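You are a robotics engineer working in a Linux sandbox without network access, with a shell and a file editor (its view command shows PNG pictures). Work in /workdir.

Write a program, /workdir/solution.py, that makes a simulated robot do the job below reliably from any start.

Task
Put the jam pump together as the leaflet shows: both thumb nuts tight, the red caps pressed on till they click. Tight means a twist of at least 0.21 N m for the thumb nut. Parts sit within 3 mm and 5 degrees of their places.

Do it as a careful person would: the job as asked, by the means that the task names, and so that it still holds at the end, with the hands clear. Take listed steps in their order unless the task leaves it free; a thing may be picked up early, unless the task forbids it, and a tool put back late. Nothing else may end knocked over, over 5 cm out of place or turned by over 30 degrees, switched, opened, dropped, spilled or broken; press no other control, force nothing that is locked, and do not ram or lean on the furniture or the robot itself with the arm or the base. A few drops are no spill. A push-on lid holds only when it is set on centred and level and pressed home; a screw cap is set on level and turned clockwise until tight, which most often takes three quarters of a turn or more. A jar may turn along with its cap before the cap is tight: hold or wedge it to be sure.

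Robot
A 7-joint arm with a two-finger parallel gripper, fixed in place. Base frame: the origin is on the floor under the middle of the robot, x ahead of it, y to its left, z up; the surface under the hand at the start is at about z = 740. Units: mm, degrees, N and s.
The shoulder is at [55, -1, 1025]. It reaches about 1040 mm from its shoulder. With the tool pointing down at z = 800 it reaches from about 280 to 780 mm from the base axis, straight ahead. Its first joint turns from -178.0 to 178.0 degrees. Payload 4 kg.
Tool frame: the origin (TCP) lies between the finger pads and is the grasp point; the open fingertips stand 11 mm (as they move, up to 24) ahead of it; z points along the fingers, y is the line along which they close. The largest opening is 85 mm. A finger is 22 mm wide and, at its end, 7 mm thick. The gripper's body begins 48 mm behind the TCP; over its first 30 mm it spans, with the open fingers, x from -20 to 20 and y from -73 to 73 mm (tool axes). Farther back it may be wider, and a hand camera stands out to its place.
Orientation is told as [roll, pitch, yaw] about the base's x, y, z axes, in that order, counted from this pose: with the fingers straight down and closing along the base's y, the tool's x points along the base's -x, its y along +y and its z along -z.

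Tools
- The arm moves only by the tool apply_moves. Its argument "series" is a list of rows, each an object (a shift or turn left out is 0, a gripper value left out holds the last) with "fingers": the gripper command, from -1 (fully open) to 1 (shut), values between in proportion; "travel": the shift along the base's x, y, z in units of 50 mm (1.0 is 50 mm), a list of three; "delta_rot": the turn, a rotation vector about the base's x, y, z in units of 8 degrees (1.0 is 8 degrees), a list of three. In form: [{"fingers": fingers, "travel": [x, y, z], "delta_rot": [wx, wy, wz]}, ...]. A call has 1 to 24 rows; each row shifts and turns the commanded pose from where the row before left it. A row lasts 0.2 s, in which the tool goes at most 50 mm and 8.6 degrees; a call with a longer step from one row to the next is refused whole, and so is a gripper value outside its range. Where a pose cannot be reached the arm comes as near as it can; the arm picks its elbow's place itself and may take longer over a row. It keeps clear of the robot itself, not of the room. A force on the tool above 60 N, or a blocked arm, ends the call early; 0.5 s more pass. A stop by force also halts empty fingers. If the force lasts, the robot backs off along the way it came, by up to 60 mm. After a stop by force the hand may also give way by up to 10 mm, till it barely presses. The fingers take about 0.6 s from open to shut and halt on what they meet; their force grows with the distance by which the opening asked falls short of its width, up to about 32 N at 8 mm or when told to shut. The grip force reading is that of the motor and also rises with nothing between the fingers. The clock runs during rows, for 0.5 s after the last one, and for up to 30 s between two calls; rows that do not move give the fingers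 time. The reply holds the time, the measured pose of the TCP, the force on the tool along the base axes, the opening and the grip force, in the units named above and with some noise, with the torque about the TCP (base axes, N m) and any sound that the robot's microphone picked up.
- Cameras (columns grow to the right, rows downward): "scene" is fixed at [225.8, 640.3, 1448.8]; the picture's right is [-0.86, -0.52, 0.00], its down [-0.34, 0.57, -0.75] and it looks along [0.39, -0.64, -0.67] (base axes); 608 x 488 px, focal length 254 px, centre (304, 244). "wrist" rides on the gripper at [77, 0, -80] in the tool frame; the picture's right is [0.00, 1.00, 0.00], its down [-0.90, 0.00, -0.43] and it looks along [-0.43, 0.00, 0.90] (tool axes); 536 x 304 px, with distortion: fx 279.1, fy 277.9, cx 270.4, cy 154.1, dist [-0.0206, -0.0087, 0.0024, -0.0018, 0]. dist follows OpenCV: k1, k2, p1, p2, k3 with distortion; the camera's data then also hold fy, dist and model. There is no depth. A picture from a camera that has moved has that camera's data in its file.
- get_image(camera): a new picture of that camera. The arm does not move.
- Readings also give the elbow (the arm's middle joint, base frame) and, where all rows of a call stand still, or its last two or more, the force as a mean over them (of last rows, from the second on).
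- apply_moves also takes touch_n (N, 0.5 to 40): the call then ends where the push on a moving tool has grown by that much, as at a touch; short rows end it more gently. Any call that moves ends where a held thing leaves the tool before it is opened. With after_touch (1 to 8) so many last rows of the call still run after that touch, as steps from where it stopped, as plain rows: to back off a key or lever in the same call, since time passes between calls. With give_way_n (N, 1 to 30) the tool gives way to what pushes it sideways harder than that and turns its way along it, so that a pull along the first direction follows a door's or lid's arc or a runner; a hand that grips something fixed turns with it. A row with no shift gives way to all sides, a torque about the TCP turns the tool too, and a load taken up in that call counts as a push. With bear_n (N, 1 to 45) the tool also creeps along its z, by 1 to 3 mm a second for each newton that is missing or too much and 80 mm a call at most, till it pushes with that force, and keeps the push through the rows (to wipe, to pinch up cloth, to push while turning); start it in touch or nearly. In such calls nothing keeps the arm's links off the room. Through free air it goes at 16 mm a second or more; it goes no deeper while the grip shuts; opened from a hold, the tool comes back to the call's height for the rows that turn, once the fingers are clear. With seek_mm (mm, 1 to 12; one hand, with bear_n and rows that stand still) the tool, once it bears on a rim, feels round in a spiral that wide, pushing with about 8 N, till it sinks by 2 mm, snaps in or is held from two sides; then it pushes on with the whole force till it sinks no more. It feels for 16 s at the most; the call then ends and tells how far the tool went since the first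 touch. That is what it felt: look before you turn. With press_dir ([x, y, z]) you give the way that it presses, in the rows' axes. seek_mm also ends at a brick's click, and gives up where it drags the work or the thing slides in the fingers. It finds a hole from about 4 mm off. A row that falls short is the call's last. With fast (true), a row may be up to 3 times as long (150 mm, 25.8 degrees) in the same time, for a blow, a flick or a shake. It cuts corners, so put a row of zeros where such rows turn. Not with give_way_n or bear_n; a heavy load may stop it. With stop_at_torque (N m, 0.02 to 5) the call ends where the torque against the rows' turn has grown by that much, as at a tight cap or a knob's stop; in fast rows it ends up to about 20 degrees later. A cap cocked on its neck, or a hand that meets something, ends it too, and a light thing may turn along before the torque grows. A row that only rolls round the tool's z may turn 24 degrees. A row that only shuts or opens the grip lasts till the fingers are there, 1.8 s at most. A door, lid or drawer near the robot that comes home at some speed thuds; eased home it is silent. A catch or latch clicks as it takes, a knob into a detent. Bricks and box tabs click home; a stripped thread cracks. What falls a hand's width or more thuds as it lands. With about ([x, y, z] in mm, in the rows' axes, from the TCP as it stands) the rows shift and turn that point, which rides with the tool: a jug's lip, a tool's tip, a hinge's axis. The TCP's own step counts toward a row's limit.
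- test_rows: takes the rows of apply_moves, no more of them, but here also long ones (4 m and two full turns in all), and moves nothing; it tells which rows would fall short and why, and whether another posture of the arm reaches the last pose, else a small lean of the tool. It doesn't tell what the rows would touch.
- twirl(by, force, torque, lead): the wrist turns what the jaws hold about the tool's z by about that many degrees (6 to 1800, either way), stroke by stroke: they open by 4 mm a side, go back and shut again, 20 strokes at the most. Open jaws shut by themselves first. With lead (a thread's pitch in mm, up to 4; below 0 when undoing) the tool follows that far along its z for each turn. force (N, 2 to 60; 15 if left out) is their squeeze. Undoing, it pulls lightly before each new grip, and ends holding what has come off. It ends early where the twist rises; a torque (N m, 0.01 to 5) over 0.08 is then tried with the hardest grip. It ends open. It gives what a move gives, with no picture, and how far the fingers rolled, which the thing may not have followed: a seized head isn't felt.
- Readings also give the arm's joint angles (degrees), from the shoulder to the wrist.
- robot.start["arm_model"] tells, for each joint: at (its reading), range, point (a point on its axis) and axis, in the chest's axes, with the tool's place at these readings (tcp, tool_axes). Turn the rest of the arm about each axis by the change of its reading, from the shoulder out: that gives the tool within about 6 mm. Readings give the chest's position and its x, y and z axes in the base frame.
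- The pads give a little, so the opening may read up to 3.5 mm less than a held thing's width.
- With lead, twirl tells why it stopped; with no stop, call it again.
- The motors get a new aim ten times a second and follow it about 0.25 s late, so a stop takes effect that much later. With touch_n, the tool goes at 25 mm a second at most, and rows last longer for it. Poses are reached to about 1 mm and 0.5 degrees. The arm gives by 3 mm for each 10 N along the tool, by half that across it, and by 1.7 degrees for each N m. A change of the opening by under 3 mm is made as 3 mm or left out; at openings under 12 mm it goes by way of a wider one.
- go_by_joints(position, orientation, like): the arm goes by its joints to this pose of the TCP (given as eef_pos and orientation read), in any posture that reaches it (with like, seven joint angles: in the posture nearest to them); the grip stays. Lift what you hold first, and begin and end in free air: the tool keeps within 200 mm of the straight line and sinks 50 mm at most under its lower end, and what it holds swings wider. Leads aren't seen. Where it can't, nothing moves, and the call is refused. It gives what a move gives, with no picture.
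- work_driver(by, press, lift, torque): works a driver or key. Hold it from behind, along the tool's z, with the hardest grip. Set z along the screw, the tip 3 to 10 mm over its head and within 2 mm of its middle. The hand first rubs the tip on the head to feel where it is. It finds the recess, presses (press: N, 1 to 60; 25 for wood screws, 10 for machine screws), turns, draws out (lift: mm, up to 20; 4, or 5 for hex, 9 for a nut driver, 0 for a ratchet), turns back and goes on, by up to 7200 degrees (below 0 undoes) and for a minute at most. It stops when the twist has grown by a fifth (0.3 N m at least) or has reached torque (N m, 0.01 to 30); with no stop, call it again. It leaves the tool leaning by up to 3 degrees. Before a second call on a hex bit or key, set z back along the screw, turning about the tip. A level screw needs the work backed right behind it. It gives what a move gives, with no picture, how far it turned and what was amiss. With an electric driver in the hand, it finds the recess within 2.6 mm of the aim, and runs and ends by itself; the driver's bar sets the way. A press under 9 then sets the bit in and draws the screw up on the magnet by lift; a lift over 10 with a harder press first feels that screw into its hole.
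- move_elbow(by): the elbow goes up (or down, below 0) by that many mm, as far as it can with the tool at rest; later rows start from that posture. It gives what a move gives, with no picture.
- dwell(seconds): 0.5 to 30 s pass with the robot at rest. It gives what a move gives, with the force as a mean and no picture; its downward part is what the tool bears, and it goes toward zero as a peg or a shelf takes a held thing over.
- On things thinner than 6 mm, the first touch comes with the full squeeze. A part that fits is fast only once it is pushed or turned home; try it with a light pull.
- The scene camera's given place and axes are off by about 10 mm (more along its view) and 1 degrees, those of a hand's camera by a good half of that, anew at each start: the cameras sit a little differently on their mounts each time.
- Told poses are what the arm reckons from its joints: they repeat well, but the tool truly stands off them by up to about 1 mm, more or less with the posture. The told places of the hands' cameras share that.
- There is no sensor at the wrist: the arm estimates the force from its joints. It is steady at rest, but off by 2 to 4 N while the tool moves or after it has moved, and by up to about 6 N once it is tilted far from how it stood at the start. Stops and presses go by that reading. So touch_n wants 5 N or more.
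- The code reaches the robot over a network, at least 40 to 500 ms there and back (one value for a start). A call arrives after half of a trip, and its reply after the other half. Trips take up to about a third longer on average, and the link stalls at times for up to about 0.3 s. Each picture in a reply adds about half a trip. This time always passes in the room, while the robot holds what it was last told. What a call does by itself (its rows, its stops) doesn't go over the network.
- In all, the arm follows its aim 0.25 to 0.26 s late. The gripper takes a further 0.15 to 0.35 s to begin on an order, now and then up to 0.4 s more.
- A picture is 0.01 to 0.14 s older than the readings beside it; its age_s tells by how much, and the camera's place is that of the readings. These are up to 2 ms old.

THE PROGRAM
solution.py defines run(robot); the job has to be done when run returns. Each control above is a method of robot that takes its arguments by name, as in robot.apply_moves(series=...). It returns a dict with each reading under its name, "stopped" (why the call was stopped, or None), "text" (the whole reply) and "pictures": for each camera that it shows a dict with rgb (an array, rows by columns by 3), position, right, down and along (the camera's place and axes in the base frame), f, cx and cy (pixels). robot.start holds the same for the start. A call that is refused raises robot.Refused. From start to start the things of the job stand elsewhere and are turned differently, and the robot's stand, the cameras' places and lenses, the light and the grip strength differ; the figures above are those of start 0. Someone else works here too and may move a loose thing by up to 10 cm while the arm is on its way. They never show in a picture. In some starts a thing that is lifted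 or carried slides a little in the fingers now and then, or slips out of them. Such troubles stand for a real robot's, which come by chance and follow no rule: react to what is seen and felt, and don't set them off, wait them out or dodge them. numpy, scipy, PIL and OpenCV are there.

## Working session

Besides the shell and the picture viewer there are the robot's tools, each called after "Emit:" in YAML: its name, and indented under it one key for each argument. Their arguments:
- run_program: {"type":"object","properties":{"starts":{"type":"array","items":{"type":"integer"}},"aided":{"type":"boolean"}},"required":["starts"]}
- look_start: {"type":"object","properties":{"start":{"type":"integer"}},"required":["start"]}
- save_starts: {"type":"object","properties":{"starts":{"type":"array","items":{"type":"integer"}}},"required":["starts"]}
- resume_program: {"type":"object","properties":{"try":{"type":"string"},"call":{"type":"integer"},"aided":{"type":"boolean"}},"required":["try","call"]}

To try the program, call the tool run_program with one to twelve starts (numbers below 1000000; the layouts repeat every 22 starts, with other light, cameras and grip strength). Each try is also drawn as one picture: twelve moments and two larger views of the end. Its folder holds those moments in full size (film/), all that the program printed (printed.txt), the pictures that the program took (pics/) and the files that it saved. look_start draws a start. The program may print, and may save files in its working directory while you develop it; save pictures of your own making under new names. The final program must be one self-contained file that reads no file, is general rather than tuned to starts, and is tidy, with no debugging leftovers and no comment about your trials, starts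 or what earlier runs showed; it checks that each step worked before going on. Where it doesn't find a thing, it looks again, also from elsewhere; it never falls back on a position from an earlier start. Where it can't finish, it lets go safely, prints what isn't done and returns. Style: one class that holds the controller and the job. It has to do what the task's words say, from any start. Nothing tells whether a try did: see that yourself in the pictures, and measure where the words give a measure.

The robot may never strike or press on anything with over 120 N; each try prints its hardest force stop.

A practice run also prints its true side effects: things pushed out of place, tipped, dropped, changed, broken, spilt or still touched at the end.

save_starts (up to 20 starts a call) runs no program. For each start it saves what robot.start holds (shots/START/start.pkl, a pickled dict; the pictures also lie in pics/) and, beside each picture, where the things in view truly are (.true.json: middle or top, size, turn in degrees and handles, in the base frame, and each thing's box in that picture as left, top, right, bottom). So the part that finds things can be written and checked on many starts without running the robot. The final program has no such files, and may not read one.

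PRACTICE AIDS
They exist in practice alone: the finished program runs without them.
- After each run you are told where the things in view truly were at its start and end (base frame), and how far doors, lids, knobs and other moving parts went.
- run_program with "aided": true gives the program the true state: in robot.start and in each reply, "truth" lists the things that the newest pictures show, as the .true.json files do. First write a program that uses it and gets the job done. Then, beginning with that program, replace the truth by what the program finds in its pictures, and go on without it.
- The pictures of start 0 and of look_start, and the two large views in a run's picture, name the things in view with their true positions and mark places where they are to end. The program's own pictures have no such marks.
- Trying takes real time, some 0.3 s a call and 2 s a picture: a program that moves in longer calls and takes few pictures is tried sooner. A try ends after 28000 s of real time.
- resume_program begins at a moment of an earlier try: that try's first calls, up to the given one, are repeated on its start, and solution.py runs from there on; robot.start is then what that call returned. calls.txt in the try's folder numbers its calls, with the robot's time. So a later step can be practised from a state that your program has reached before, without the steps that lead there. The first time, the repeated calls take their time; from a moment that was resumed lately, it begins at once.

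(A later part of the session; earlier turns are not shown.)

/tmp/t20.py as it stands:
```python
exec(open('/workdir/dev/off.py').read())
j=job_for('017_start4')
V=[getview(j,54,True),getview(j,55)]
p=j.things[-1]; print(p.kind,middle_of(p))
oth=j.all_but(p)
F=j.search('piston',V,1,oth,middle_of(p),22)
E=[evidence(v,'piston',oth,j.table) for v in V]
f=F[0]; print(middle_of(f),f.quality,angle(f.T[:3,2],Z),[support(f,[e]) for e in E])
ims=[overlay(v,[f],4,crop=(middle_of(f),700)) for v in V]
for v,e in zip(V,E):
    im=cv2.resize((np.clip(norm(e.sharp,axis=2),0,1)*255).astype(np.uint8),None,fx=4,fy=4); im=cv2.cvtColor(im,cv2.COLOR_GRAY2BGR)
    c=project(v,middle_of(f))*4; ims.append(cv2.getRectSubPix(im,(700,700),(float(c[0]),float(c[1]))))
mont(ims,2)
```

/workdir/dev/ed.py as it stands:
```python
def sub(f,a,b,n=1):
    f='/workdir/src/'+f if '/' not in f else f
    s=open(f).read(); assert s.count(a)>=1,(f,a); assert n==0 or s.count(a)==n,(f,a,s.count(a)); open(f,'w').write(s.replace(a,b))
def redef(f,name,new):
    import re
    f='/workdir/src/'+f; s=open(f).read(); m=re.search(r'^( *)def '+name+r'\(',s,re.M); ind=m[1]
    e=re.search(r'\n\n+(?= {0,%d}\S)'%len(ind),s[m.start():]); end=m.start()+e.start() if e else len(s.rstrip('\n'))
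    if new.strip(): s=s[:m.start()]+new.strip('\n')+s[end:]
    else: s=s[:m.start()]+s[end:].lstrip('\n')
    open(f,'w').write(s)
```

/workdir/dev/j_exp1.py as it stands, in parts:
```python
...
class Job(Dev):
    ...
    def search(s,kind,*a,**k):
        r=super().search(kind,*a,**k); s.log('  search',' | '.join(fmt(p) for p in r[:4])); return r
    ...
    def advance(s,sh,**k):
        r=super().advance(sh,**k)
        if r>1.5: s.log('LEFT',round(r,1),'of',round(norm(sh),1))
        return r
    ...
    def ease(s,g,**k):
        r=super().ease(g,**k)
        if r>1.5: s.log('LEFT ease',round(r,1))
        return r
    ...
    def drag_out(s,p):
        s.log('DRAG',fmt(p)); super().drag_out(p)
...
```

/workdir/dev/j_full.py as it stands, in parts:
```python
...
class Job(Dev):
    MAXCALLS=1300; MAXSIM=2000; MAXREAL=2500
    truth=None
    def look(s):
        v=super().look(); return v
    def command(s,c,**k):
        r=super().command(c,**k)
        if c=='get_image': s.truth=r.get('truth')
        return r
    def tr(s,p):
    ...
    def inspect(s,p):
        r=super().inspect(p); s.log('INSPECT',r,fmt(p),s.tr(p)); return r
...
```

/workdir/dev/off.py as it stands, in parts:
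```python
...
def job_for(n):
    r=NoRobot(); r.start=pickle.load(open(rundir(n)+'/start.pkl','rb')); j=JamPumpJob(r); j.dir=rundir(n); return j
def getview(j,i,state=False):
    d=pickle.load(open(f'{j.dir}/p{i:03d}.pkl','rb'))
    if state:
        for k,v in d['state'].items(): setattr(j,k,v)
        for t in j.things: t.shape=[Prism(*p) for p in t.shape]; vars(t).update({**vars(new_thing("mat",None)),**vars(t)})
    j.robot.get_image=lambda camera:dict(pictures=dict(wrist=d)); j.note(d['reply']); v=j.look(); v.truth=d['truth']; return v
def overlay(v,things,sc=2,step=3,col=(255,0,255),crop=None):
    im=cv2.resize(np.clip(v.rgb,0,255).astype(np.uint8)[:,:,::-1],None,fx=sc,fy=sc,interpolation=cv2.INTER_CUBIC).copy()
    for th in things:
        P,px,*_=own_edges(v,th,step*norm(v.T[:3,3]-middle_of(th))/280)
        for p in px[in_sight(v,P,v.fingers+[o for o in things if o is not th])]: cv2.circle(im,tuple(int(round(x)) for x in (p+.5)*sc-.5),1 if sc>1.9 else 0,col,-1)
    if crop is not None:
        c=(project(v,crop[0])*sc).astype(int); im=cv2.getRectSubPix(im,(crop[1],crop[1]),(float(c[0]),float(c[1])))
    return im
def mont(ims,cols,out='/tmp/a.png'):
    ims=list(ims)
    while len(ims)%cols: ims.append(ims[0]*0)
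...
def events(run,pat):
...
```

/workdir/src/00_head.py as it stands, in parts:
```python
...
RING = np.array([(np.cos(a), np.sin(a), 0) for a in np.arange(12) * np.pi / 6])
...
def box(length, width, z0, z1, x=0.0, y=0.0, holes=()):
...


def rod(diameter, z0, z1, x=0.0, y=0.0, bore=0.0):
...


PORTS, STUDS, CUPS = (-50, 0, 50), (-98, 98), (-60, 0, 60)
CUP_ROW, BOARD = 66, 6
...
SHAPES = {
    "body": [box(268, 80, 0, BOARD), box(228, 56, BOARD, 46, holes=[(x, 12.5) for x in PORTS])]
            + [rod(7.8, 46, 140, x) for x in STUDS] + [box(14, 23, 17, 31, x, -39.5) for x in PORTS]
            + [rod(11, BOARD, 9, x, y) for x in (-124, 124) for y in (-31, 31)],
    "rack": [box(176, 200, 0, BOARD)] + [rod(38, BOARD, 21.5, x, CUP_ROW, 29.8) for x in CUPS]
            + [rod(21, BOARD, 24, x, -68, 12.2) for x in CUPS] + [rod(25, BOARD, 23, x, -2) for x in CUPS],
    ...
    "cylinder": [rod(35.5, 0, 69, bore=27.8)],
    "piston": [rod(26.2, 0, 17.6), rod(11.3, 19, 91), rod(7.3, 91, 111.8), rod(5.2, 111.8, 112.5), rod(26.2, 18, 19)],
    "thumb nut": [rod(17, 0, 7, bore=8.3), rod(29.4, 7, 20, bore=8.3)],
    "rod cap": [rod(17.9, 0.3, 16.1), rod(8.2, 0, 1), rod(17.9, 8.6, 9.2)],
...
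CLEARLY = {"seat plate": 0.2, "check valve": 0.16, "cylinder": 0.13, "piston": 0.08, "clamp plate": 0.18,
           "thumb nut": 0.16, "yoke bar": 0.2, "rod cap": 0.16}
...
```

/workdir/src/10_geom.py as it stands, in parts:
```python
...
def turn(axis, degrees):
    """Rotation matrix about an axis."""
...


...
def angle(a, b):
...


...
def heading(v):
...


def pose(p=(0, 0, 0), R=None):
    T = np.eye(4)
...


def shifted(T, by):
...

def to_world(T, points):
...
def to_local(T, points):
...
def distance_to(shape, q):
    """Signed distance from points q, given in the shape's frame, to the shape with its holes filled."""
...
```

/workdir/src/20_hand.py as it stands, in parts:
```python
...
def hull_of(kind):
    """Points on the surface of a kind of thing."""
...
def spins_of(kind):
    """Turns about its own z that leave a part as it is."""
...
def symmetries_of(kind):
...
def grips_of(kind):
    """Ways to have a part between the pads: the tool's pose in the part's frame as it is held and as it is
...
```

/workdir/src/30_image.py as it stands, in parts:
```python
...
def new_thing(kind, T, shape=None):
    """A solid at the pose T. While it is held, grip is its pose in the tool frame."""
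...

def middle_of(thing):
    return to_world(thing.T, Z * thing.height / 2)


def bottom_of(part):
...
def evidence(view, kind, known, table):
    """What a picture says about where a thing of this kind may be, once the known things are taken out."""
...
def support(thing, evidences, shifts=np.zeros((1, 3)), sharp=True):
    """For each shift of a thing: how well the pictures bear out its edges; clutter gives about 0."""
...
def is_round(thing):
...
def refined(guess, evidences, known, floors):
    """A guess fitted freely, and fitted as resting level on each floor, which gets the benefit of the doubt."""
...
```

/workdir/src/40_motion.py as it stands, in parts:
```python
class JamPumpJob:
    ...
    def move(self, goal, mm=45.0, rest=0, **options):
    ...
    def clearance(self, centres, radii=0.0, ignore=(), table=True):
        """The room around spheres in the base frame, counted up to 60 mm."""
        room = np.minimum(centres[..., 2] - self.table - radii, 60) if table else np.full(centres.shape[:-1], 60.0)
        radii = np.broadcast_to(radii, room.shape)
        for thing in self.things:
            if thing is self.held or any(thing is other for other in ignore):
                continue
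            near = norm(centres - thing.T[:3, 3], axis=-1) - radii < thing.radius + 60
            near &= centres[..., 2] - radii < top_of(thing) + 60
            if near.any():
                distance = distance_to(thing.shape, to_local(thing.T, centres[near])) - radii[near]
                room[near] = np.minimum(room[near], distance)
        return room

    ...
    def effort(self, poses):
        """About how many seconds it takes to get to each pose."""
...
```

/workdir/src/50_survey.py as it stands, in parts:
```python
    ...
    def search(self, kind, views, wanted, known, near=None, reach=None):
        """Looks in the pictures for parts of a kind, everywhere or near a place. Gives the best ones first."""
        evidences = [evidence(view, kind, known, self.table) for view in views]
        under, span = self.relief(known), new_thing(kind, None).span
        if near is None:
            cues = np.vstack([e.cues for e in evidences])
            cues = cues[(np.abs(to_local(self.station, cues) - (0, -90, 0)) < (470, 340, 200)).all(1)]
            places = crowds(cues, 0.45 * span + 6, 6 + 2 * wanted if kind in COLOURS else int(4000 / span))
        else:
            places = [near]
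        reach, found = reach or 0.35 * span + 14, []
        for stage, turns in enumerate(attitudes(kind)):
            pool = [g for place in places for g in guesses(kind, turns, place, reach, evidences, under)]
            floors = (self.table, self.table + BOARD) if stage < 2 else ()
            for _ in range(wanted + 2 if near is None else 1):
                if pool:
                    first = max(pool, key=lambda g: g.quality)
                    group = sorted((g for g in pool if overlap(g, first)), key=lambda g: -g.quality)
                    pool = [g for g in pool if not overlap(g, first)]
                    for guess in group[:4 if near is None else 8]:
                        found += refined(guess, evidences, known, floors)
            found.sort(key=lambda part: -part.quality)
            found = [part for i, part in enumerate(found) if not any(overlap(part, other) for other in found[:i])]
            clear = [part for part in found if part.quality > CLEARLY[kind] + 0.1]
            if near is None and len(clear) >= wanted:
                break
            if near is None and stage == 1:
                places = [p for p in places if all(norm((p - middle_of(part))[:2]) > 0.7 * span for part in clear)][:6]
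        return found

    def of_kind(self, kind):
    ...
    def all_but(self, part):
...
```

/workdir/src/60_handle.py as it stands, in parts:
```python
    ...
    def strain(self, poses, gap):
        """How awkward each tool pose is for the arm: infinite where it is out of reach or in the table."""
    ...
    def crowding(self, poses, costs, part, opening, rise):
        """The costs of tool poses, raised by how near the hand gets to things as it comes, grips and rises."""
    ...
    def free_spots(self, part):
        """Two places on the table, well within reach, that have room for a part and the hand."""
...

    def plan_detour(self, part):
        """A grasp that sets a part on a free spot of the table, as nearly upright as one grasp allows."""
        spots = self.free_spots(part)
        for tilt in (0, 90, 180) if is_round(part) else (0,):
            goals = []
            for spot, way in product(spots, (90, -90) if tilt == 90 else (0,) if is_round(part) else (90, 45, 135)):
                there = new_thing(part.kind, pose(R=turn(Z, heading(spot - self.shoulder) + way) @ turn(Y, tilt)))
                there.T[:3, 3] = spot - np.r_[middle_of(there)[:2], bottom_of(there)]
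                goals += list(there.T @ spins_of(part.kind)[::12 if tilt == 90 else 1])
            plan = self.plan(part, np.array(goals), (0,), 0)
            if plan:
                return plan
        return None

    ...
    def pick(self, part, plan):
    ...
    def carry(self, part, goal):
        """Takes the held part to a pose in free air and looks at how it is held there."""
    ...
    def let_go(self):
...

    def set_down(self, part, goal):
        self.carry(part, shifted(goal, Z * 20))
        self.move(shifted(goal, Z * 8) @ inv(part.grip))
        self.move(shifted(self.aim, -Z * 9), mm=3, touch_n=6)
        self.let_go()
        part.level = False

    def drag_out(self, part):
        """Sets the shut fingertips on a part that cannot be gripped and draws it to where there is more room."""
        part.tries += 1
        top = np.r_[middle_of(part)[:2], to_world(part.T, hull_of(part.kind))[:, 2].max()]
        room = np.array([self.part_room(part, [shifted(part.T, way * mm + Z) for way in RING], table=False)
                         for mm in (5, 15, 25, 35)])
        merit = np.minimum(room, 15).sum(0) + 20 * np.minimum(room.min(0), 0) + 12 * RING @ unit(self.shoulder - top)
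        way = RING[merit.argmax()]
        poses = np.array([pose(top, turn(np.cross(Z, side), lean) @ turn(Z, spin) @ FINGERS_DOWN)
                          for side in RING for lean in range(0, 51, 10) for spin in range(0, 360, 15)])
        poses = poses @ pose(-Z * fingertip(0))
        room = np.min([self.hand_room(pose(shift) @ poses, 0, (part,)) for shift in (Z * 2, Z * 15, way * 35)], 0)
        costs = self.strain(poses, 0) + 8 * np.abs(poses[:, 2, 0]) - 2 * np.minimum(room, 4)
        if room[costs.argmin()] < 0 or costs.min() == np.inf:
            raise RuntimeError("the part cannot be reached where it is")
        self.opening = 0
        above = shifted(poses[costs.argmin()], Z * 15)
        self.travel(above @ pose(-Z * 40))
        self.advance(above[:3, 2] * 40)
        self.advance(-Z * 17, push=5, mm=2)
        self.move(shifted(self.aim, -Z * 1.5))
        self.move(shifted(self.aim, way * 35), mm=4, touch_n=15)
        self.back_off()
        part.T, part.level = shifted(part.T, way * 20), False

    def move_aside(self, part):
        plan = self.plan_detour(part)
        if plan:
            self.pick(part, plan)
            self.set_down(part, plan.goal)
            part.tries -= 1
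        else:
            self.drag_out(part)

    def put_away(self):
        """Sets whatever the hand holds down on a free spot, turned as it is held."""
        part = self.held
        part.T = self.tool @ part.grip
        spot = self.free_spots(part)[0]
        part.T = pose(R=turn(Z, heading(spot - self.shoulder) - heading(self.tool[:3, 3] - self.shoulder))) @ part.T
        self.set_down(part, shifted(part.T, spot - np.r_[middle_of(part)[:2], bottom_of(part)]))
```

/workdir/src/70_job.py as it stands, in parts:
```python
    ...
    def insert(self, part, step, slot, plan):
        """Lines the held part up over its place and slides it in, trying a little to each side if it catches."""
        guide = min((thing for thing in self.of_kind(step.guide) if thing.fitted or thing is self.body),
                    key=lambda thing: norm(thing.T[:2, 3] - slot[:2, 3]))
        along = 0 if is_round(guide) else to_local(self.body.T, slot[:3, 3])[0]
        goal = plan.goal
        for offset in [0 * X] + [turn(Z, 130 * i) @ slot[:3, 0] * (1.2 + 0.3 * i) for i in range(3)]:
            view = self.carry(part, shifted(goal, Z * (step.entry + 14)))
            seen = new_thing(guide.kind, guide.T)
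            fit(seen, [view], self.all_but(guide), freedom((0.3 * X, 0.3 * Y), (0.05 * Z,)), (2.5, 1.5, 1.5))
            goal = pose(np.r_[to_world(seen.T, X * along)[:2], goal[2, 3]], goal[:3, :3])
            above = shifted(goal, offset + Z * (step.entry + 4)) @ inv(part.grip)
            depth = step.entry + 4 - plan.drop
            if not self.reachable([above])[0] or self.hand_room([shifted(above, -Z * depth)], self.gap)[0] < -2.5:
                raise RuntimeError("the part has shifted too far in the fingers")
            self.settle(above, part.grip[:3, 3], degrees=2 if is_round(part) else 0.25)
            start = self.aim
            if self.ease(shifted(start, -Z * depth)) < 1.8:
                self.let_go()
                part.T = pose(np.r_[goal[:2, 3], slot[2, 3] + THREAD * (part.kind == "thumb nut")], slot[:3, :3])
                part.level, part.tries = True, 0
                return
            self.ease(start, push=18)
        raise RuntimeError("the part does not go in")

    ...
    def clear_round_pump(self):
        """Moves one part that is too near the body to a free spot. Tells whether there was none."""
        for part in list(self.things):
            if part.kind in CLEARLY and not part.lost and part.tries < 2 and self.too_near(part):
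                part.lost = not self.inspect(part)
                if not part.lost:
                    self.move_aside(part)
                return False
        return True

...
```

View /tmp/a.png

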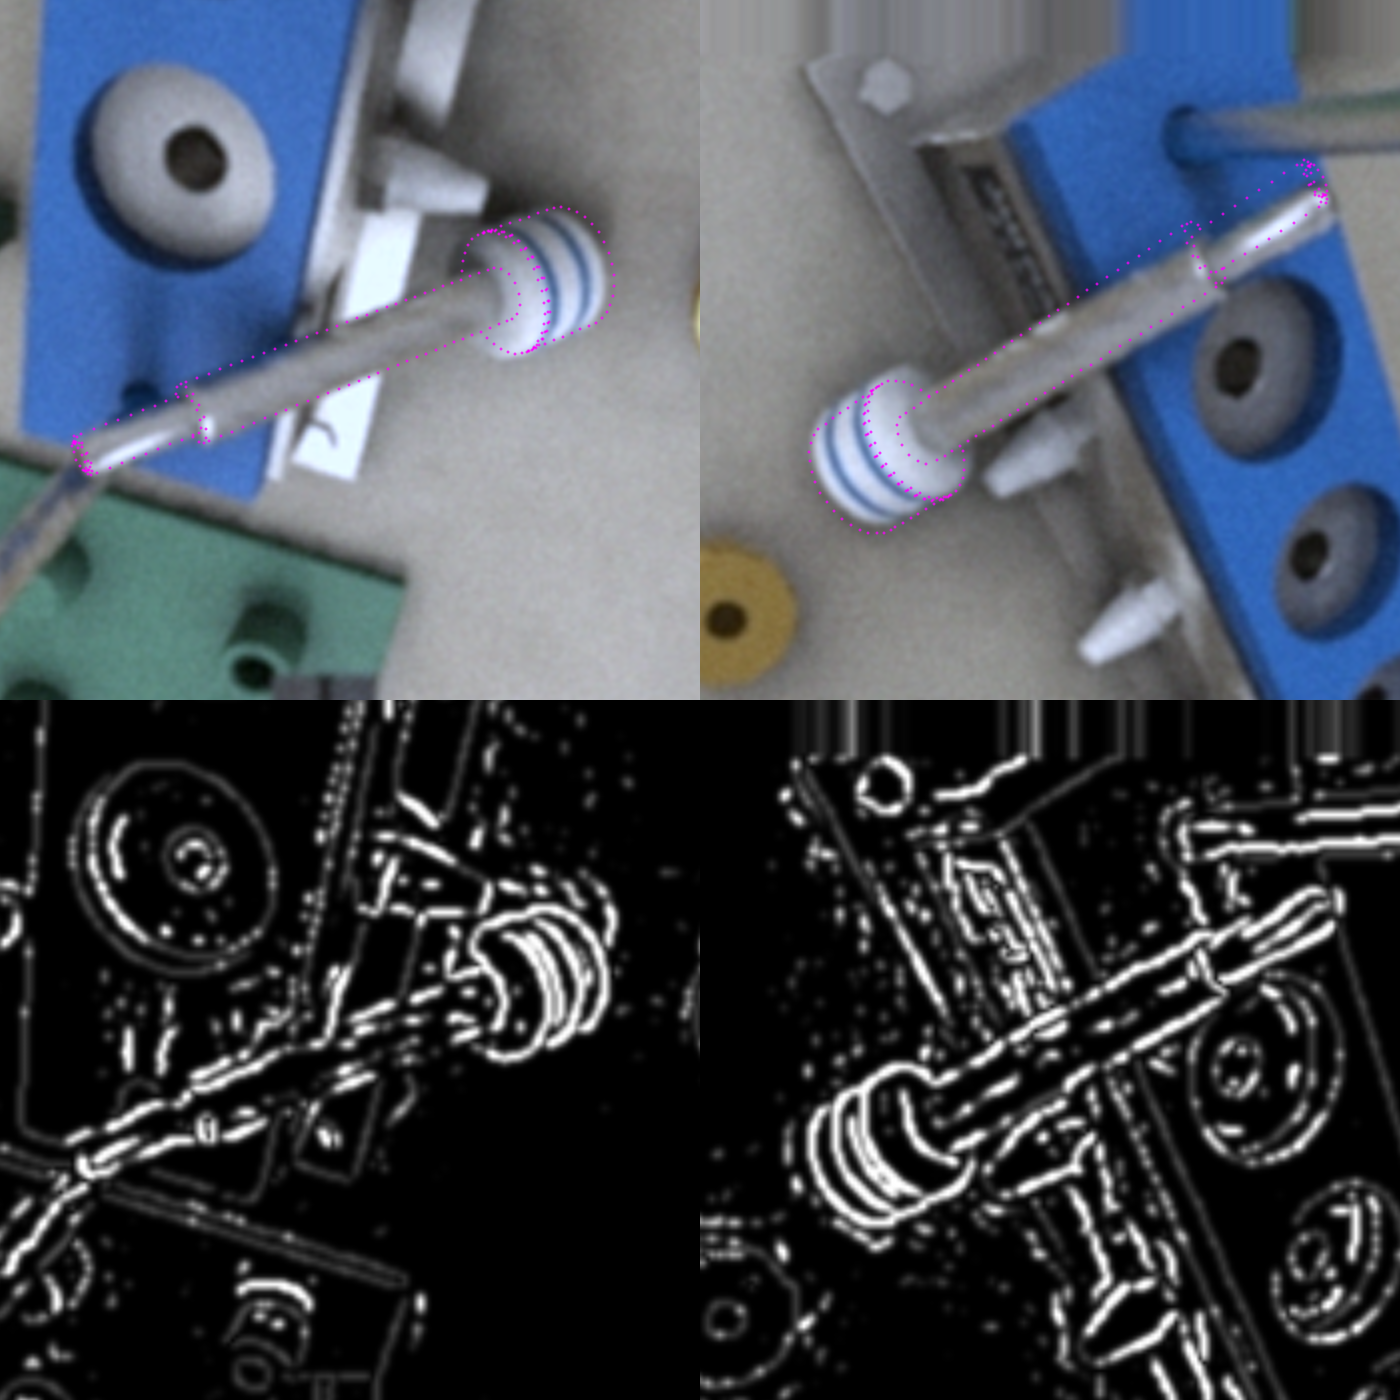

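```bash
cd /workdir; cp -r src /tmp/src_017; cat > /tmp/e.py <<'E'
import sys; sys.path.insert(0,'/workdir/dev')
from ed import *
open('/workdir/src/30_image.py','a').write('''

def rocked(part):
    """Copies of a part, each tipped a little about its middle to another side."""
    pivot = pose(Z * part.height / 2)
    return [new_thing(part.kind, part.T @ pivot @ pose(R=turn(axis, 5)) @ inv(pivot)) for axis in RING[::2]]
''')
sub('50_survey.py','''                    for guess in group[:4 if near is None else 8]:
                        found += refined(guess, evidences, known, floors)
''','''                    fits = [f for g in group[:4 if near is None else 8] for f in refined(g, evidences, known, floors)]
                    for guess in rocked(max(fits, key=lambda f: f.quality)) if stage and span > 60 else ():
                        fits += refined(guess, evidences, known, ())
                    found += fits
''')
sub('70_job.py','if self.ease(shifted(start, -Z * depth)) < 1.8:','if self.ease(shifted(start, -Z * depth)) < 3.2:')
redef('60_handle.py','plan_detour','''
    def spare_poses(self, part, tilt):
        """Poses in which a part, tilted by so many degrees, rests on free spots of the table."""
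        ways, poses = (90, -90) if tilt % 180 else (0,) if is_round(part) else (90, 45, 135), []
        for spot, way in product(self.free_spots(part), ways):
            there = new_thing(part.kind, pose(R=turn(Z, heading(spot - self.shoulder) + way) @ turn(Y, tilt)))
            there.T[:3, 3] = spot - np.r_[middle_of(there)[:2], bottom_of(there)]
            poses += list(there.T @ spins_of(part.kind)[::12 if tilt % 180 else 1])
        return np.array(poses)

    def plan_detour(self, part):
        """A grasp that sets a part on a free spot of the table, as nearly upright as one grasp allows."""
        for tilt in (0, 90, 180) if is_round(part) else (0,):
            plan = self.plan(part, self.spare_poses(part, tilt), (0,), 0)
            if plan:
                return plan
        return None
''')
redef('60_handle.py','put_away','''
    def put_away(self):
        """Sets whatever the hand holds down on a free spot, as nearly upright as the way it is held allows."""
        part = self.held
        part.T = self.tool @ part.grip
        for tilt in (0, 90, 180, 20, 45, 135) if is_round(part) else (0, 10, -10, 25, -25):
            goals = self.spare_poses(part, tilt)
            poses = goals @ inv(part.grip)
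            costs = self.crowding(poses, self.strain(poses, self.gap), part, self.gap + 9, 25)
            if costs.min() < np.inf:
                return self.set_down(part, goals[np.argmin(costs + 0.2 * self.effort(poses))])
        raise RuntimeError("the part cannot be set down")
''')
redef('60_handle.py','set_down','''
    def set_down(self, part, goal):
        self.carry(part, shifted(goal, Z * 25))
        self.move(shifted(goal, Z * 20) @ inv(part.grip))
        self.advance(-Z * 21, push=5, mm=3)
        self.let_go()
        part.level = False
''')
sub('60_handle.py','''        costs = self.strain(poses, 0) + 8 * np.abs(poses[:, 2, 0]) - 2 * np.minimum(room, 4)
        if room[costs.argmin()] < 0 or costs.min() == np.inf:
''','''        costs = np.where(room < 0, np.inf, self.strain(poses, 0) + 8 * np.abs(poses[:, 2, 0]) - 2 * np.minimum(room, 4))
        if costs.min() == np.inf:
''')
E
python3 /tmp/e.py; python3 /tmp/t20.py; dev/ev.sh 017_start7 "DRAG|TROUBLE|INSPECT|PLAN|DROP" | head -30
```

```text
piston [488.37 126.87 789.83]
[487.37 126.35 789.44] 0.09406048825219586 40.252847664416215 [array([0.03]), array([0.07])]
[23 43s p9] PLAN rod cap 14s None
[23 43s p9] PLAN rod cap 1s None
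[23 43s p9] PLAN rod cap 0s None
[27 79s p11] INSPECT True rod cap [388.3 -371.1 753.71] ax0.0 h0.0 q0.40L ERR [0.3 -0.1 -0.29] tilt 0 yaw 14.0
[27 79s p11] PLAN rod cap 6s cost 10.7 grip [-1.1 0. 32.3] pitch 30 drop 0 span 18 q [-50. 39. -0. 130. 8. -19. -3.]
[44 113s p16] INSPECT True seat pl [559.62 -395.31 758.66] ax0.0 h48.7 q0.92L ERR [-0.38 0.69 -0.34] tilt 0 yaw -131.0
[44 113s p16] PLAN seat plate 0s cost 4.1 grip [-0.87 0. 22.5 ] pitch 10 drop 3 span 52 q [-43. 60. -0. 60. -11. 61. 98.]
[63 144s p21] PLAN seat plate 0s cost 5.8 grip [-0.87 0. 25.5 ] pitch 10 drop 1 span 52 q [-45. 45. -0. 87. -13. 49. 99.]
[83 174s p26] PLAN seat plate 0s cost 5.7 grip [-0.87 0. 25.5 ] pitch 10 drop 1 span 52 q [-45. 45. -0. 87. -13. 49. 99.]
[110 220s p33] INSPECT True rod cap [407.82 -620.05 753.71] ax0.0 h-0.0 q0.55L ERR [-0.18 0.95 -0.29] tilt 0 yaw -11.0
[110 220s p33] PLAN rod cap 0s cost 1.7 grip [-0. 0. 29.4] pitch 0 drop 2 span 18 q [-61. 73. -0. 28. -0. 79. -29.]
[120 236s p35] DROPPED rod cap
[130 249s p40] INSPECT True rod cap [409.99 -325.04 748.91] ax177.5 h180.0 q0.79f ERR [-0.01 0.96 0.91] tilt 180 yaw -7.0
[130 249s p40] PLAN rod cap 0s None
[130 249s p40] PLAN rod cap 0s None
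[130 249s p40] PLAN rod cap 0s None
[130 249s p40] PLAN rod cap 6s None
[130 249s p40] DRAG rod cap [409.99 -325.04 748.91] ax177.5 h180.0 q0.79f
[134 264s p42] INSPECT True rod cap [409.69 -325.06 749.06] ax177.5 h-180.0 q0.75f ERR [-0.31 0.94 1.06] tilt 180 yaw -7.0
[134 264s p42] PLAN rod cap 0s None
[134 264s p42] PLAN rod cap 0s None
[134 264s p42] PLAN rod cap 0s None
[134 264s p42] PLAN rod cap 6s None
[134 264s p42] DRAG rod cap [409.69 -325.06 749.06] ax177.5 h-180.0 q0.75f
[138 282s p44] INSPECT True rod cap [470.64 -644.39 747.71] ax0.0 h0.0 q0.54L ERR [-0.36 -0.39 -0.29] tilt 0 yaw -99.0
[138 282s p44] PLAN rod cap 0s cost 2.6 grip [-1.42 0. 29.27] pitch 10 drop 2 span 18 q [-57. 73. -0. 31. 1. 66. -3.]
[158 313s p50] INSPECT True piston [686.49 -276.23 801.91] ax0.0 h-135.0 q0.22L ERR [-0.51 0.77 -0.09] tilt 0 yaw -135.0
[158 313s p50] PLAN piston 0s cost 0.3 grip [-0. 0. 75.3] pitch 0 drop 1 span 11 q [-24. 64. -0. 40. -0. 76. -51.]
[170 334s p52] DROPPED piston
[180 379s p57] INSPECT True piston [355.62 -233.56 749.1 ] ax96.0 h2.1 q0.15L ERR [0.62 0.44 -0.9 ] tilt 96 yaw -75.0
```

View /tmp/a.png

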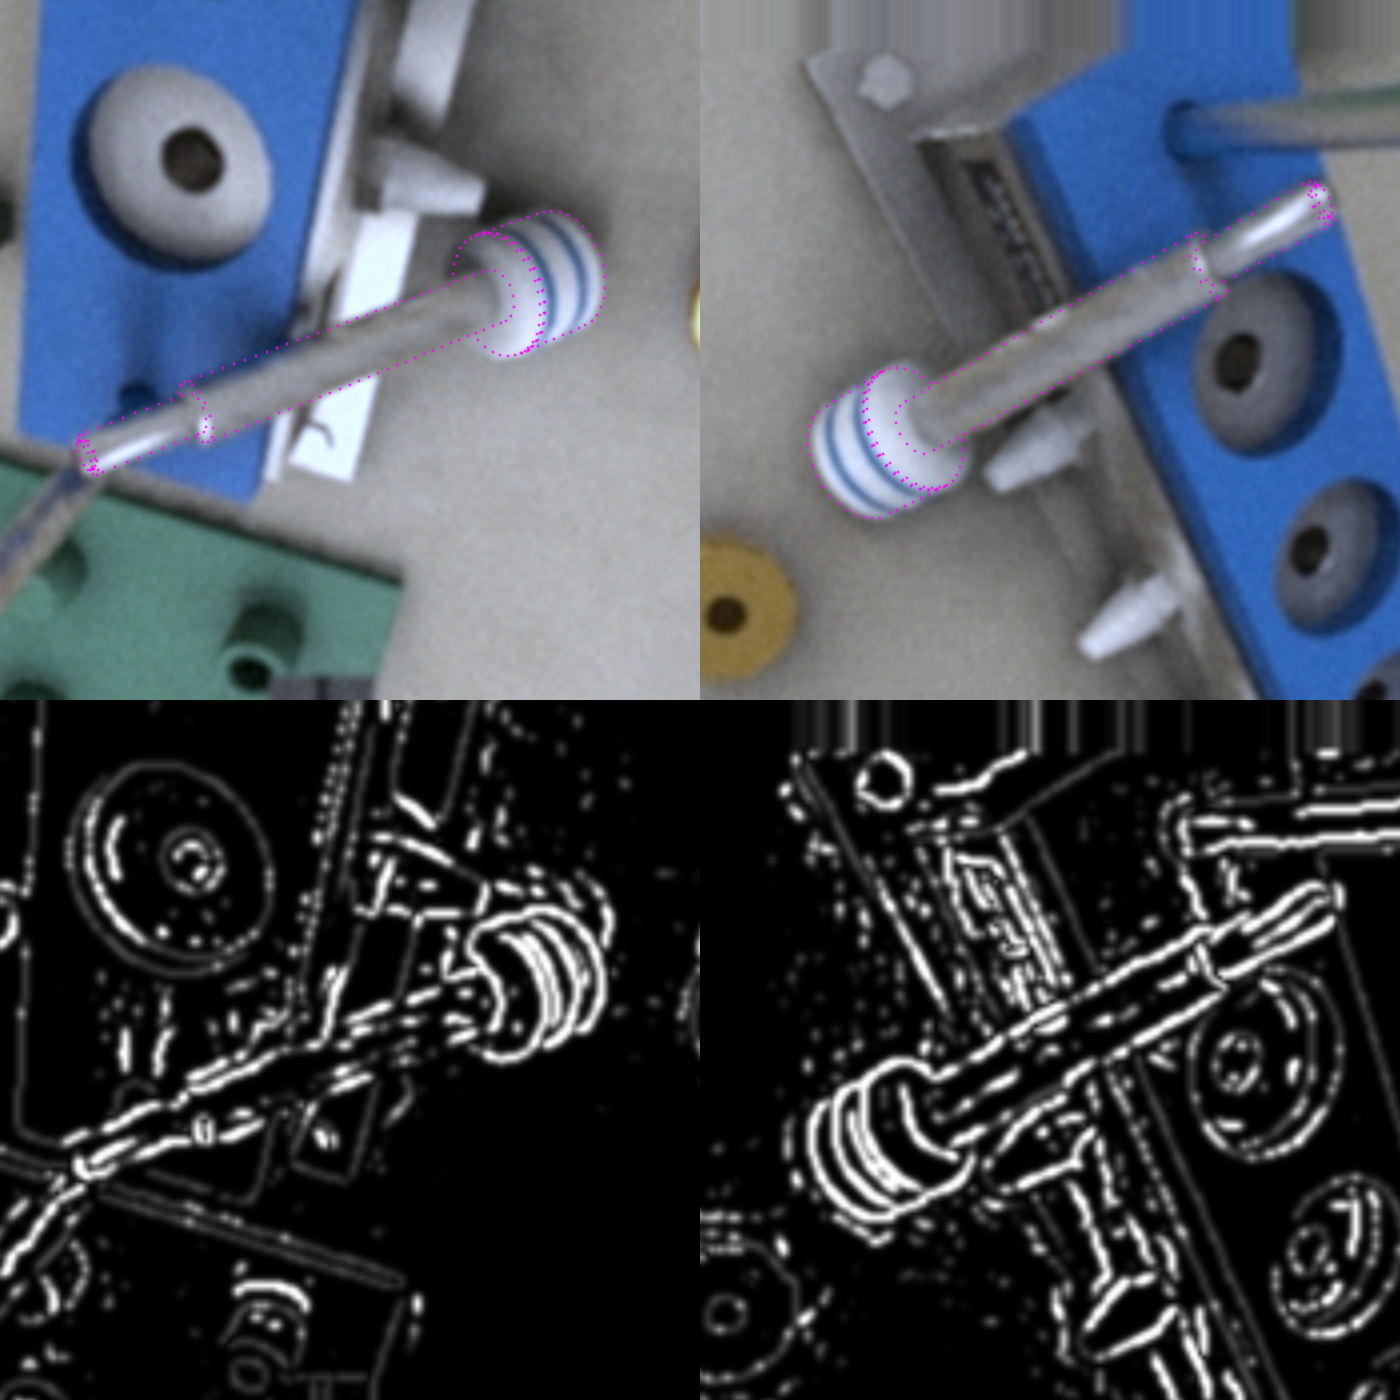

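```bash
cd /workdir; grep -h "INSPECT True piston" runs/017_*/log.txt | cut -c1-140; cat > /tmp/t21.py <<'E'
exec(open('/workdir/dev/off.py').read())
S=[]
for run in ('017_start4','017_start7','017_start2','017_start18'):
    ev=[e for e in events(run,'INSPECT \w+ piston') if 'ax0.0' not in e[2]][:1]
    for i,m,l in ev:
        j=job_for(run); V=[getview(j,i-2,True),getview(j,i-1)]
        p=j.things[-1]; oth=j.all_but(p)
        f=j.search('piston',V,1,oth,middle_of(p),22)[0]; E=[evidence(v,'piston',oth,j.table) for v in V]
        print(run,middle_of(f),f.quality); S.append((f,E))
base=SHAPES['piston']
for w in (1.2,1.8,2.4):
  for z in np.arange(3,16,0.5):
    print(w,z,np.array([support(new_thing('piston',f.T,base+[rod(26.3,z-w/2,z+w/2)]),E)[0]-support(f,E)[0] for f,E in S])*100)
E
python3 /tmp/t21.py 2>&1 | awk 'NR<6 || $0 !~ /\[ ?-/'
```

```text
[197 394s p61] INSPECT True piston [633.03 191.66 801.81] ax0.0 h0.0 q0.16L  ERR [ 0.03  0.66 -0.19] tilt 0 yaw -87.0
[217 424s p68] INSPECT True piston [434.55  60.58 795.81] ax0.0 h0.0 q0.22L  ERR [-0.45  0.58 -1.19] tilt 0 yaw -96.0
[153 322s p46] INSPECT True piston [684.54 187.37 801.61] ax0.0 h-0.0 q0.31L  ERR [ 0.54  0.37 -0.39] tilt 0 yaw -89.0
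[175 392s p53] INSPECT True piston [400.34  50.86 748.8 ] ax96.0 h6.8 q0.18L  ERR [ 0.34 -0.14 -1.2 ] tilt 96 yaw -80.0
[173 374s p49] INSPECT True piston [631.22 240.16 801.81] ax0.0 h-0.0 q0.22L  ERR [ 0.22  0.16 -0.19] tilt 0 yaw -90.0
[158 313s p50] INSPECT True piston [ 686.49 -276.23  801.91] ax0.0 h-135.0 q0.22L  ERR [-0.51  0.77 -0.09] tilt 0 yaw -135.0
[180 379s p57] INSPECT True piston [ 355.62 -233.56  749.1 ] ax96.0 h2.1 q0.15L  ERR [ 0.62  0.44 -0.9 ] tilt 96 yaw -75.0
/tmp/t21.py:4: SyntaxWarning: invalid escape sequence '\w'
  ev=[e for e in events(run,'INSPECT \w+ piston') if 'ax0.0' not in e[2]][:1]
017_start4 [487.37 126.35 789.44] 0.09406048825219586
017_start7 [ 351.38 -233.85  749.1 ] 0.09600065833578339
017_start2 [400.29  51.14 748.8 ] 0.1328602213131243
1.2 3.0 [ 2.47  4.25 -0.01]
1.2 3.5 [ 0.76  4.81 -0.92]
1.2 4.0 [0.17 4.29 0.03]
1.2 4.5 [0.13 3.23 1.05]
1.2 5.0 [0.91 2.55 3.09]
1.2 5.5 [1.43 1.75 3.2 ]
1.2 6.0 [2.49 0.28 4.1 ]
1.2 6.5 [ 3.98 -1.58  3.76]
1.2 7.0 [ 5.8  -1.9   4.69]
1.2 7.5 [ 7.49 -2.33  5.41]
1.2 8.0 [ 7.86 -1.91  5.52]
1.2 8.5 [ 7.99 -2.09  4.64]
1.2 9.0 [ 6.99 -0.37  3.74]
1.2 9.5 [5.51 2.11 2.24]
1.2 10.0 [3.35 3.71 0.56]
1.2 10.5 [ 2.8   4.26 -0.68]
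1.2 11.0 [ 1.38  4.96 -1.37]
1.2 11.5 [ 1.09  4.26 -2.05]
1.2 12.0 [ 1.37  5.39 -2.4 ]
1.2 12.5 [ 1.94  4.91 -1.72]
1.2 13.0 [ 3.28  4.77 -0.03]
1.2 13.5 [4.45 4.43 1.99]
1.2 14.0 [5.27 3.34 2.86]
1.2 14.5 [5.58 0.92 4.72]
1.2 15.0 [ 5.49 -0.37  4.81]
1.2 15.5 [ 5.43 -0.64  4.97]
1.8 3.0 [ 2.12  5.96 -0.12]
1.8 3.5 [1.43 5.64 0.68]
1.8 4.0 [0.65 4.06 0.83]
1.8 4.5 [0.58 2.49 1.46]
1.8 5.0 [1.31 1.48 1.84]
1.8 5.5 [1.94 1.3  2.83]
1.8 6.0 [ 3.29 -0.1   3.69]
1.8 6.5 [ 4.17 -1.12  4.49]
1.8 7.0 [ 6.   -1.95  5.1 ]
1.8 7.5 [ 6.8  -1.77  5.22]
1.8 8.0 [ 7.18 -2.57  5.22]
1.8 8.5 [ 6.45 -1.05  3.44]
1.8 9.0 [6.25 0.82 2.59]
1.8 9.5 [4.88 3.02 1.9 ]
1.8 10.0 [3.52 3.65 0.79]
1.8 10.5 [2.41 3.31 0.24]
1.8 11.0 [ 1.83  3.32 -1.55]
1.8 11.5 [ 1.85  4.56 -1.74]
1.8 12.0 [ 1.99  5.73 -1.51]
1.8 12.5 [ 2.44  5.35 -0.96]
1.8 13.0 [3.27 3.58 0.74]
1.8 13.5 [4.2  2.31 1.98]
1.8 14.0 [4.7  2.51 2.83]
1.8 14.5 [4.98 1.7  3.72]
1.8 15.0 [5.73 1.   4.23]
1.8 15.5 [ 5.98 -0.66  4.77]
2.4 3.0 [2.74 6.11 1.27]
2.4 3.5 [2.14 5.8  1.73]
2.4 4.0 [1.5  2.62 1.83]
2.4 4.5 [1.02 0.76 2.62]
2.4 5.0 [1.32 0.97 1.72]
2.4 5.5 [2.54 1.56 2.44]
2.4 6.0 [3.45 1.16 2.74]
2.4 6.5 [ 5.12 -0.15  4.37]
2.4 7.0 [ 5.92 -1.38  4.7 ]
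2.4 7.5 [ 6.26 -1.14  5.22]
2.4 8.0 [ 6.05 -1.9   3.8 ]
2.4 8.5 [ 5.7  -0.03  2.58]
2.4 9.0 [5.45 0.92 2.19]
2.4 9.5 [4.05 2.81 1.32]
2.4 10.0 [3.81 2.49 1.29]
2.4 10.5 [2.35 2.2  0.21]
2.4 11.0 [ 2.21  2.79 -0.63]
2.4 11.5 [ 2.44  4.63 -1.38]
2.4 12.0 [ 2.43  6.4  -0.84]
2.4 12.5 [3.41 5.09 0.46]
2.4 13.0 [3.62 3.13 0.96]
2.4 13.5 [3.59 0.44 1.34]
2.4 14.0 [4.35 1.54 2.57]
2.4 14.5 [4.51 2.37 2.95]
2.4 15.0 [5.56 2.06 4.1 ]
2.4 15.5 [6.26 1.14 4.85]
```

```bash
cd /workdir; cat > /tmp/e.py <<'E'
import sys; sys.path.insert(0,'/workdir/dev')
from ed import *
sub('00_head.py','''    "piston": [rod(26.2, 0, 17.6), rod(11.3, 19, 91), rod(7.3, 91, 111.8), rod(5.2, 111.8, 112.5), rod(26.2, 18, 19)],
''','''    "piston": [rod(26.2, 0, 17.6), rod(11.3, 19, 91), rod(7.3, 91, 111.8), rod(5.2, 111.8, 112.5), rod(26.2, 18, 19),
               rod(26.3, 7, 8.4), rod(26.3, 14.3, 15.7)],
''')
E
python3 /tmp/e.py; python3 /tmp/t21.py 2>&1 | sed -n 3,5p; cat dev/pi.sh; (time dev/pi.sh pis) 2>&1 | tail -40 | cut -c1-150
```

```text
017_start4 [481.79 125.   794.01] 0.12562527852825564
017_start7 [ 355.61 -233.7   749.1 ] 0.1842746359557021
017_start2 [400.16  51.14 748.8 ] 0.22715413965814243
#!/bin/bash
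export OMP_NUM_THREADS=1 OPENBLAS_NUM_THREADS=1
cd /workdir; python3 dev/insp.py "$1" 0/2 "${2:-pass}" > /tmp/o0 2>&1 & python3 dev/insp.py "$1" 1/2 "${2:-pass}" > /tmp/o1 2>&1; wait; cat /tmp/o0 /tmp/o1 | sed 's/  */ /g; s/\[ /[/' | sort -k3,3 -k4,4nr -k1,2 | paste - -
172 53 pisto 96 -> 96/-174 e[0.6 0.1 -1.2] q0.25L 3s	177 57 pisto 96 -> 96/-177 e[0.6 0.3 -0.9] q0.19L 3s
174 56 pisto 40 -> 40/18 e[-0.2 -0.5 -1.2] q0.21f 3s	174 63 pisto 40 -> 30/20 e[-5.9 -1.4 2.8] q0.12f 3s
174 84 pisto 40 -> 40/18 e[-0.4 -0.3 -1.1] q0.20f 2s	133 60 pisto 0 -> 0/0 e[1. -0.2 0.1] q0.30L 2s
135 60 pisto 0 -> 0/0 e[-0.3 0.6 -0.5] q0.35L 3s	137 65 pisto 0 -> 0/0 e[0.2 0.8 -0.1] q0.26L 3s
137 82 pisto 0 -> 0/0 e[0.4 0.3 -0.1] q0.26L 2s	140 74 pisto 0 -> 0/0 e[0.7 0. 0.1] q0.35L 2s
1410 77 pisto 0 -> 0/0 e[0.7 0.7 0.1] q0.34L 2s	1618 85 pisto 0 -> 0/0 e[0. 0.8 0. ] q0.21L 2s
162 72 pisto 0 -> 0/0 e[0.2 -0.3 -0.4] q0.27L 3s	1621 76 pisto 0 -> 0/0 e[0.5 0.6 0.3] q0.22L 2s
1718 61 pisto 0 -> 0/0 e[0. 0.6 -0.2] q0.20L 3s	174 49 pisto 0 -> 0/0 e[0.3 0.2 -0.2] q0.28L 3s

real	0m21.078s
user	0m41.183s
sys	0m0.172s
```

```bash
cd /workdir; cat > /tmp/t22.py <<'E'
exec(open('/workdir/dev/off.py').read())
j=job_for('017_start7'); v=getview(j,41,True)
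p=min(j.of_kind('rod cap'),key=lambda p:norm(middle_of(p)-(410,-325,749))); print(to_local(j.body.T,middle_of(p)))
def tr(T): print('travel',T); raise SystemExit
j.travel=tr
mont([overlay(getview(j,i),[],1.5) for i in (40,41)],2)
j.drag_out(p)
E
python3 /tmp/t22.py
```

```text
[ 40.15 -54.85   9.25]Traceback (most recent call last):
  File "/tmp/t22.py", line 7, in <module>
    j.drag_out(p)
    ~~~~~~~~~~^^^
  File "<string>", line 1466, in drag_out
RuntimeError: the part cannot be reached where it is
```

View /tmp/a.png

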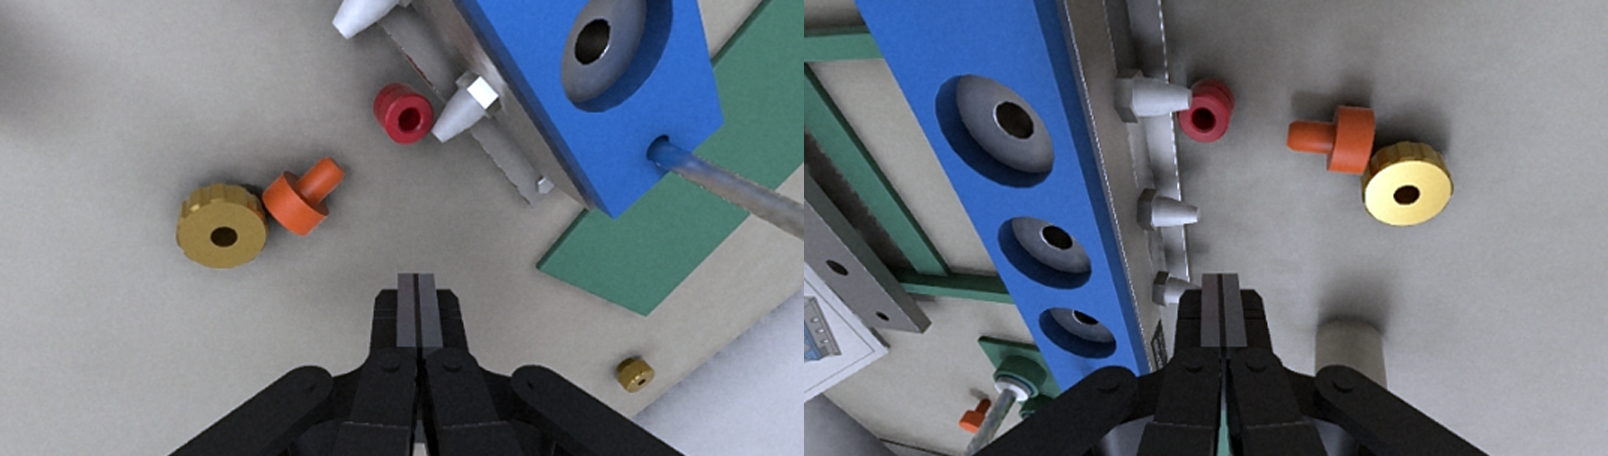

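```bash
cd /workdir; cat > /tmp/t22.py <<'E'
exec(open('/workdir/dev/off.py').read())
j=job_for('017_start7'); v=getview(j,41,True); j.body.shape=SHAPES['body']
p=min(j.of_kind('rod cap'),key=lambda p:norm(middle_of(p)-(410,-325,749))); print(to_local(j.body.T,middle_of(p)))
grips,taken,spans,costs=grips_of(p.kind)
takes=p.T@symmetries_of(p.kind)@taken[:,None]; c=j.strain(takes,18); print(len(grips),np.isfinite(c).sum())
ok=[(i,np.isfinite(j.crowding(takes[i],c[i],p,spans[i]+9,25)).sum()) for i in range(len(grips))]; ok=[(i,n) for i,n in ok if n]; print(len(ok))
for tilt in (90,180):
    G=j.spare_poses(p,tilt); L=j.strain(G@grips[:,None],18); b=costs+c.min(1)+L.min(1); r=np.argsort(np.argsort(b))
    print(tilt,sorted((int(r[i]),round(b[i],1)) for i,n in ok)[:8]); pl=j.plan(p,G,(0,),0); print(pl and pl.cost)
def tr(T): print('travel',T); raise SystemExit
j.travel=tr
j.drag_out(p)
E
python3 /tmp/t22.py
```

```text
[ 40.15 -54.85   9.25]
914 3632
0
90 []
None
180 []
NoneTraceback (most recent call last):
  File "/tmp/t22.py", line 12, in <module>
    j.drag_out(p)
    ~~~~~~~~~~^^^
  File "<string>", line 1466, in drag_out
RuntimeError: the part cannot be reached where it is
```

```bash
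cd /workdir; cat > /tmp/t23.py <<'E'
exec(open('/workdir/dev/off.py').read())
j=job_for('017_start7'); v=getview(j,41,True)
for t in j.things: print(t.kind,to_local(j.body.T,middle_of(t)),round(angle(t.T[:3,2],Z)),t.lost,t.fitted)
E
python3 /tmp/t23.py
```

```text
seat plate [-0.14  0.06 51.  ] 0 False True
body [ 0.  0. 70.] 0 False False
rack [-249.89   40.38   12.  ] 0 False False
mat [229.41  52.99   3.  ] 0 False False
rest [-19.18 144.19   7.  ] 0 False False
leaflet stand [  0.44 254.77  -0.  ] 64 False False
next station [  0.08  99.99 150.  ] 0 False False
wall [  0.08  99.99 450.  ] 0 False False
piston [-309.83  106.43   62.25] 0 False False
piston [-249.83  106.38   62.25] 0 False False
piston [-189.83  106.32   62.25] 0 False False
clamp plate [-21.22 188.64  19.  ] 0 False False
yoke bar [ 251.1  -192.45    6.  ] 0 False False
check valve [ 32.59 -75.21  13.85] 0 False False
check valve [-257.     60.24   21.05] 0 False False
check valve [-284.03  187.01   13.85] 0 False False
rod cap [222.04 213.     8.05] 0 False False
rod cap [ 389.54 -170.2     9.51] 0 False False
thumb nut [389.05 -65.28  10.  ] 0 False False
thumb nut [  17.13 -129.58   10.  ] 0 False False
cylinder [-266.45 -163.7    34.5 ] 0 False False
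cylinder [ -97.34 -128.76   34.5 ] 0 False False
cylinder [-387.27  -39.69   34.5 ] 0 False False
rod cap [ 40.15 -54.85   9.25] 178 False False
```

```bash
cd /workdir; cat > /tmp/e.py <<'E'
import sys; sys.path.insert(0,'/workdir/dev')
from ed import *
redef('60_handle.py','move_aside','''
    def move_aside(self, part):
        """Takes a part to a free spot. Where a loose neighbour leaves no room for the fingers, that goes first."""
        plan = self.plan_detour(part)
        hull = to_world(part.T, hull_of(part.kind))
        for other in self.all_but(part):
            if not plan and is_loose(other) and distance_to(other.shape, to_local(other.T, hull)).min() < 35:
                other.lost = not self.inspect(other)
                plan = self.plan_detour(part)
                if not plan and not other.lost:
                    plan = self.plan_detour(other)
                    part = other if plan else part
        if plan:
            self.pick(part, plan)
            self.set_down(part, plan.goal)
            part.tries -= 1
        else:
            self.drag_out(part)
''')
sub('30_image.py','''def middle_of(thing):''','''def is_loose(thing):
    return thing.kind in CLEARLY and not thing.fitted and not thing.lost


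def middle_of(thing):''')
sub('70_job.py','if part.kind in CLEARLY and not part.lost and part.tries < 2 and','if is_loose(part) and part.tries < 2 and')
sub('40_motion.py','if thing is self.held or any(','if thing is self.held or thing.lost or any(')
sub('00_head.py','''            + [rod(7.8, 46, 140, x) for x in STUDS] + [box(14, 23, 17, 31, x, -39.5) for x in PORTS]
            + [rod(11, BOARD, 9, x, y) for x in (-124, 124) for y in (-31, 31)],''','''            + [rod(7.8, 46, 140, x) for x in STUDS] + [rod(11, BOARD, 9, x, y) for x in (-124, 124) for y in (-31, 31)]
            + [box(d, 12, 24 - d / 2, 24 + d / 2, x, y) for x in PORTS for d, y in ((14, -34), (9.5, -45))],''')
E
python3 /tmp/e.py; sed -i 's/^grips,taken/j.of_kind("check valve")[0].lost=True\ngrips,taken/' /tmp/t22.py; python3 /tmp/t22.py; sed -i 's/MAXCALLS=1300; MAXSIM=2000; MAXREAL=2500/MAXCALLS=1500; MAXSIM=2600; MAXREAL=3000/' dev/j_full.py; dev/build.sh j_full
```

```text
[ 40.15 -54.85   9.25]
914 3632
63
90 [(4, np.float64(10.1)), (48, np.float64(inf)), (55, np.float64(inf)), (56, np.float64(inf)), (59, np.float64(inf)), (69, np.float64(inf)), (70, np.float64(inf)), (85, np.float64(inf))]
22.27259594711871
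180 [(25, np.float64(3.0)), (26, np.float64(3.0)), (27, np.float64(3.3)), (28, np.float64(3.3)), (29, np.float64(3.4)), (35, np.float64(3.5)), (36, np.float64(3.5)), (43, np.float64(3.8))]
6.104561491355042
travel [[  -1.     -0.     -0.    409.99]
 [   0.      0.64   -0.77 -275.98]
 [   0.     -0.77   -0.64  813.29]
 [   0.      0.      0.      1.  ]]
1801 solution.py
```

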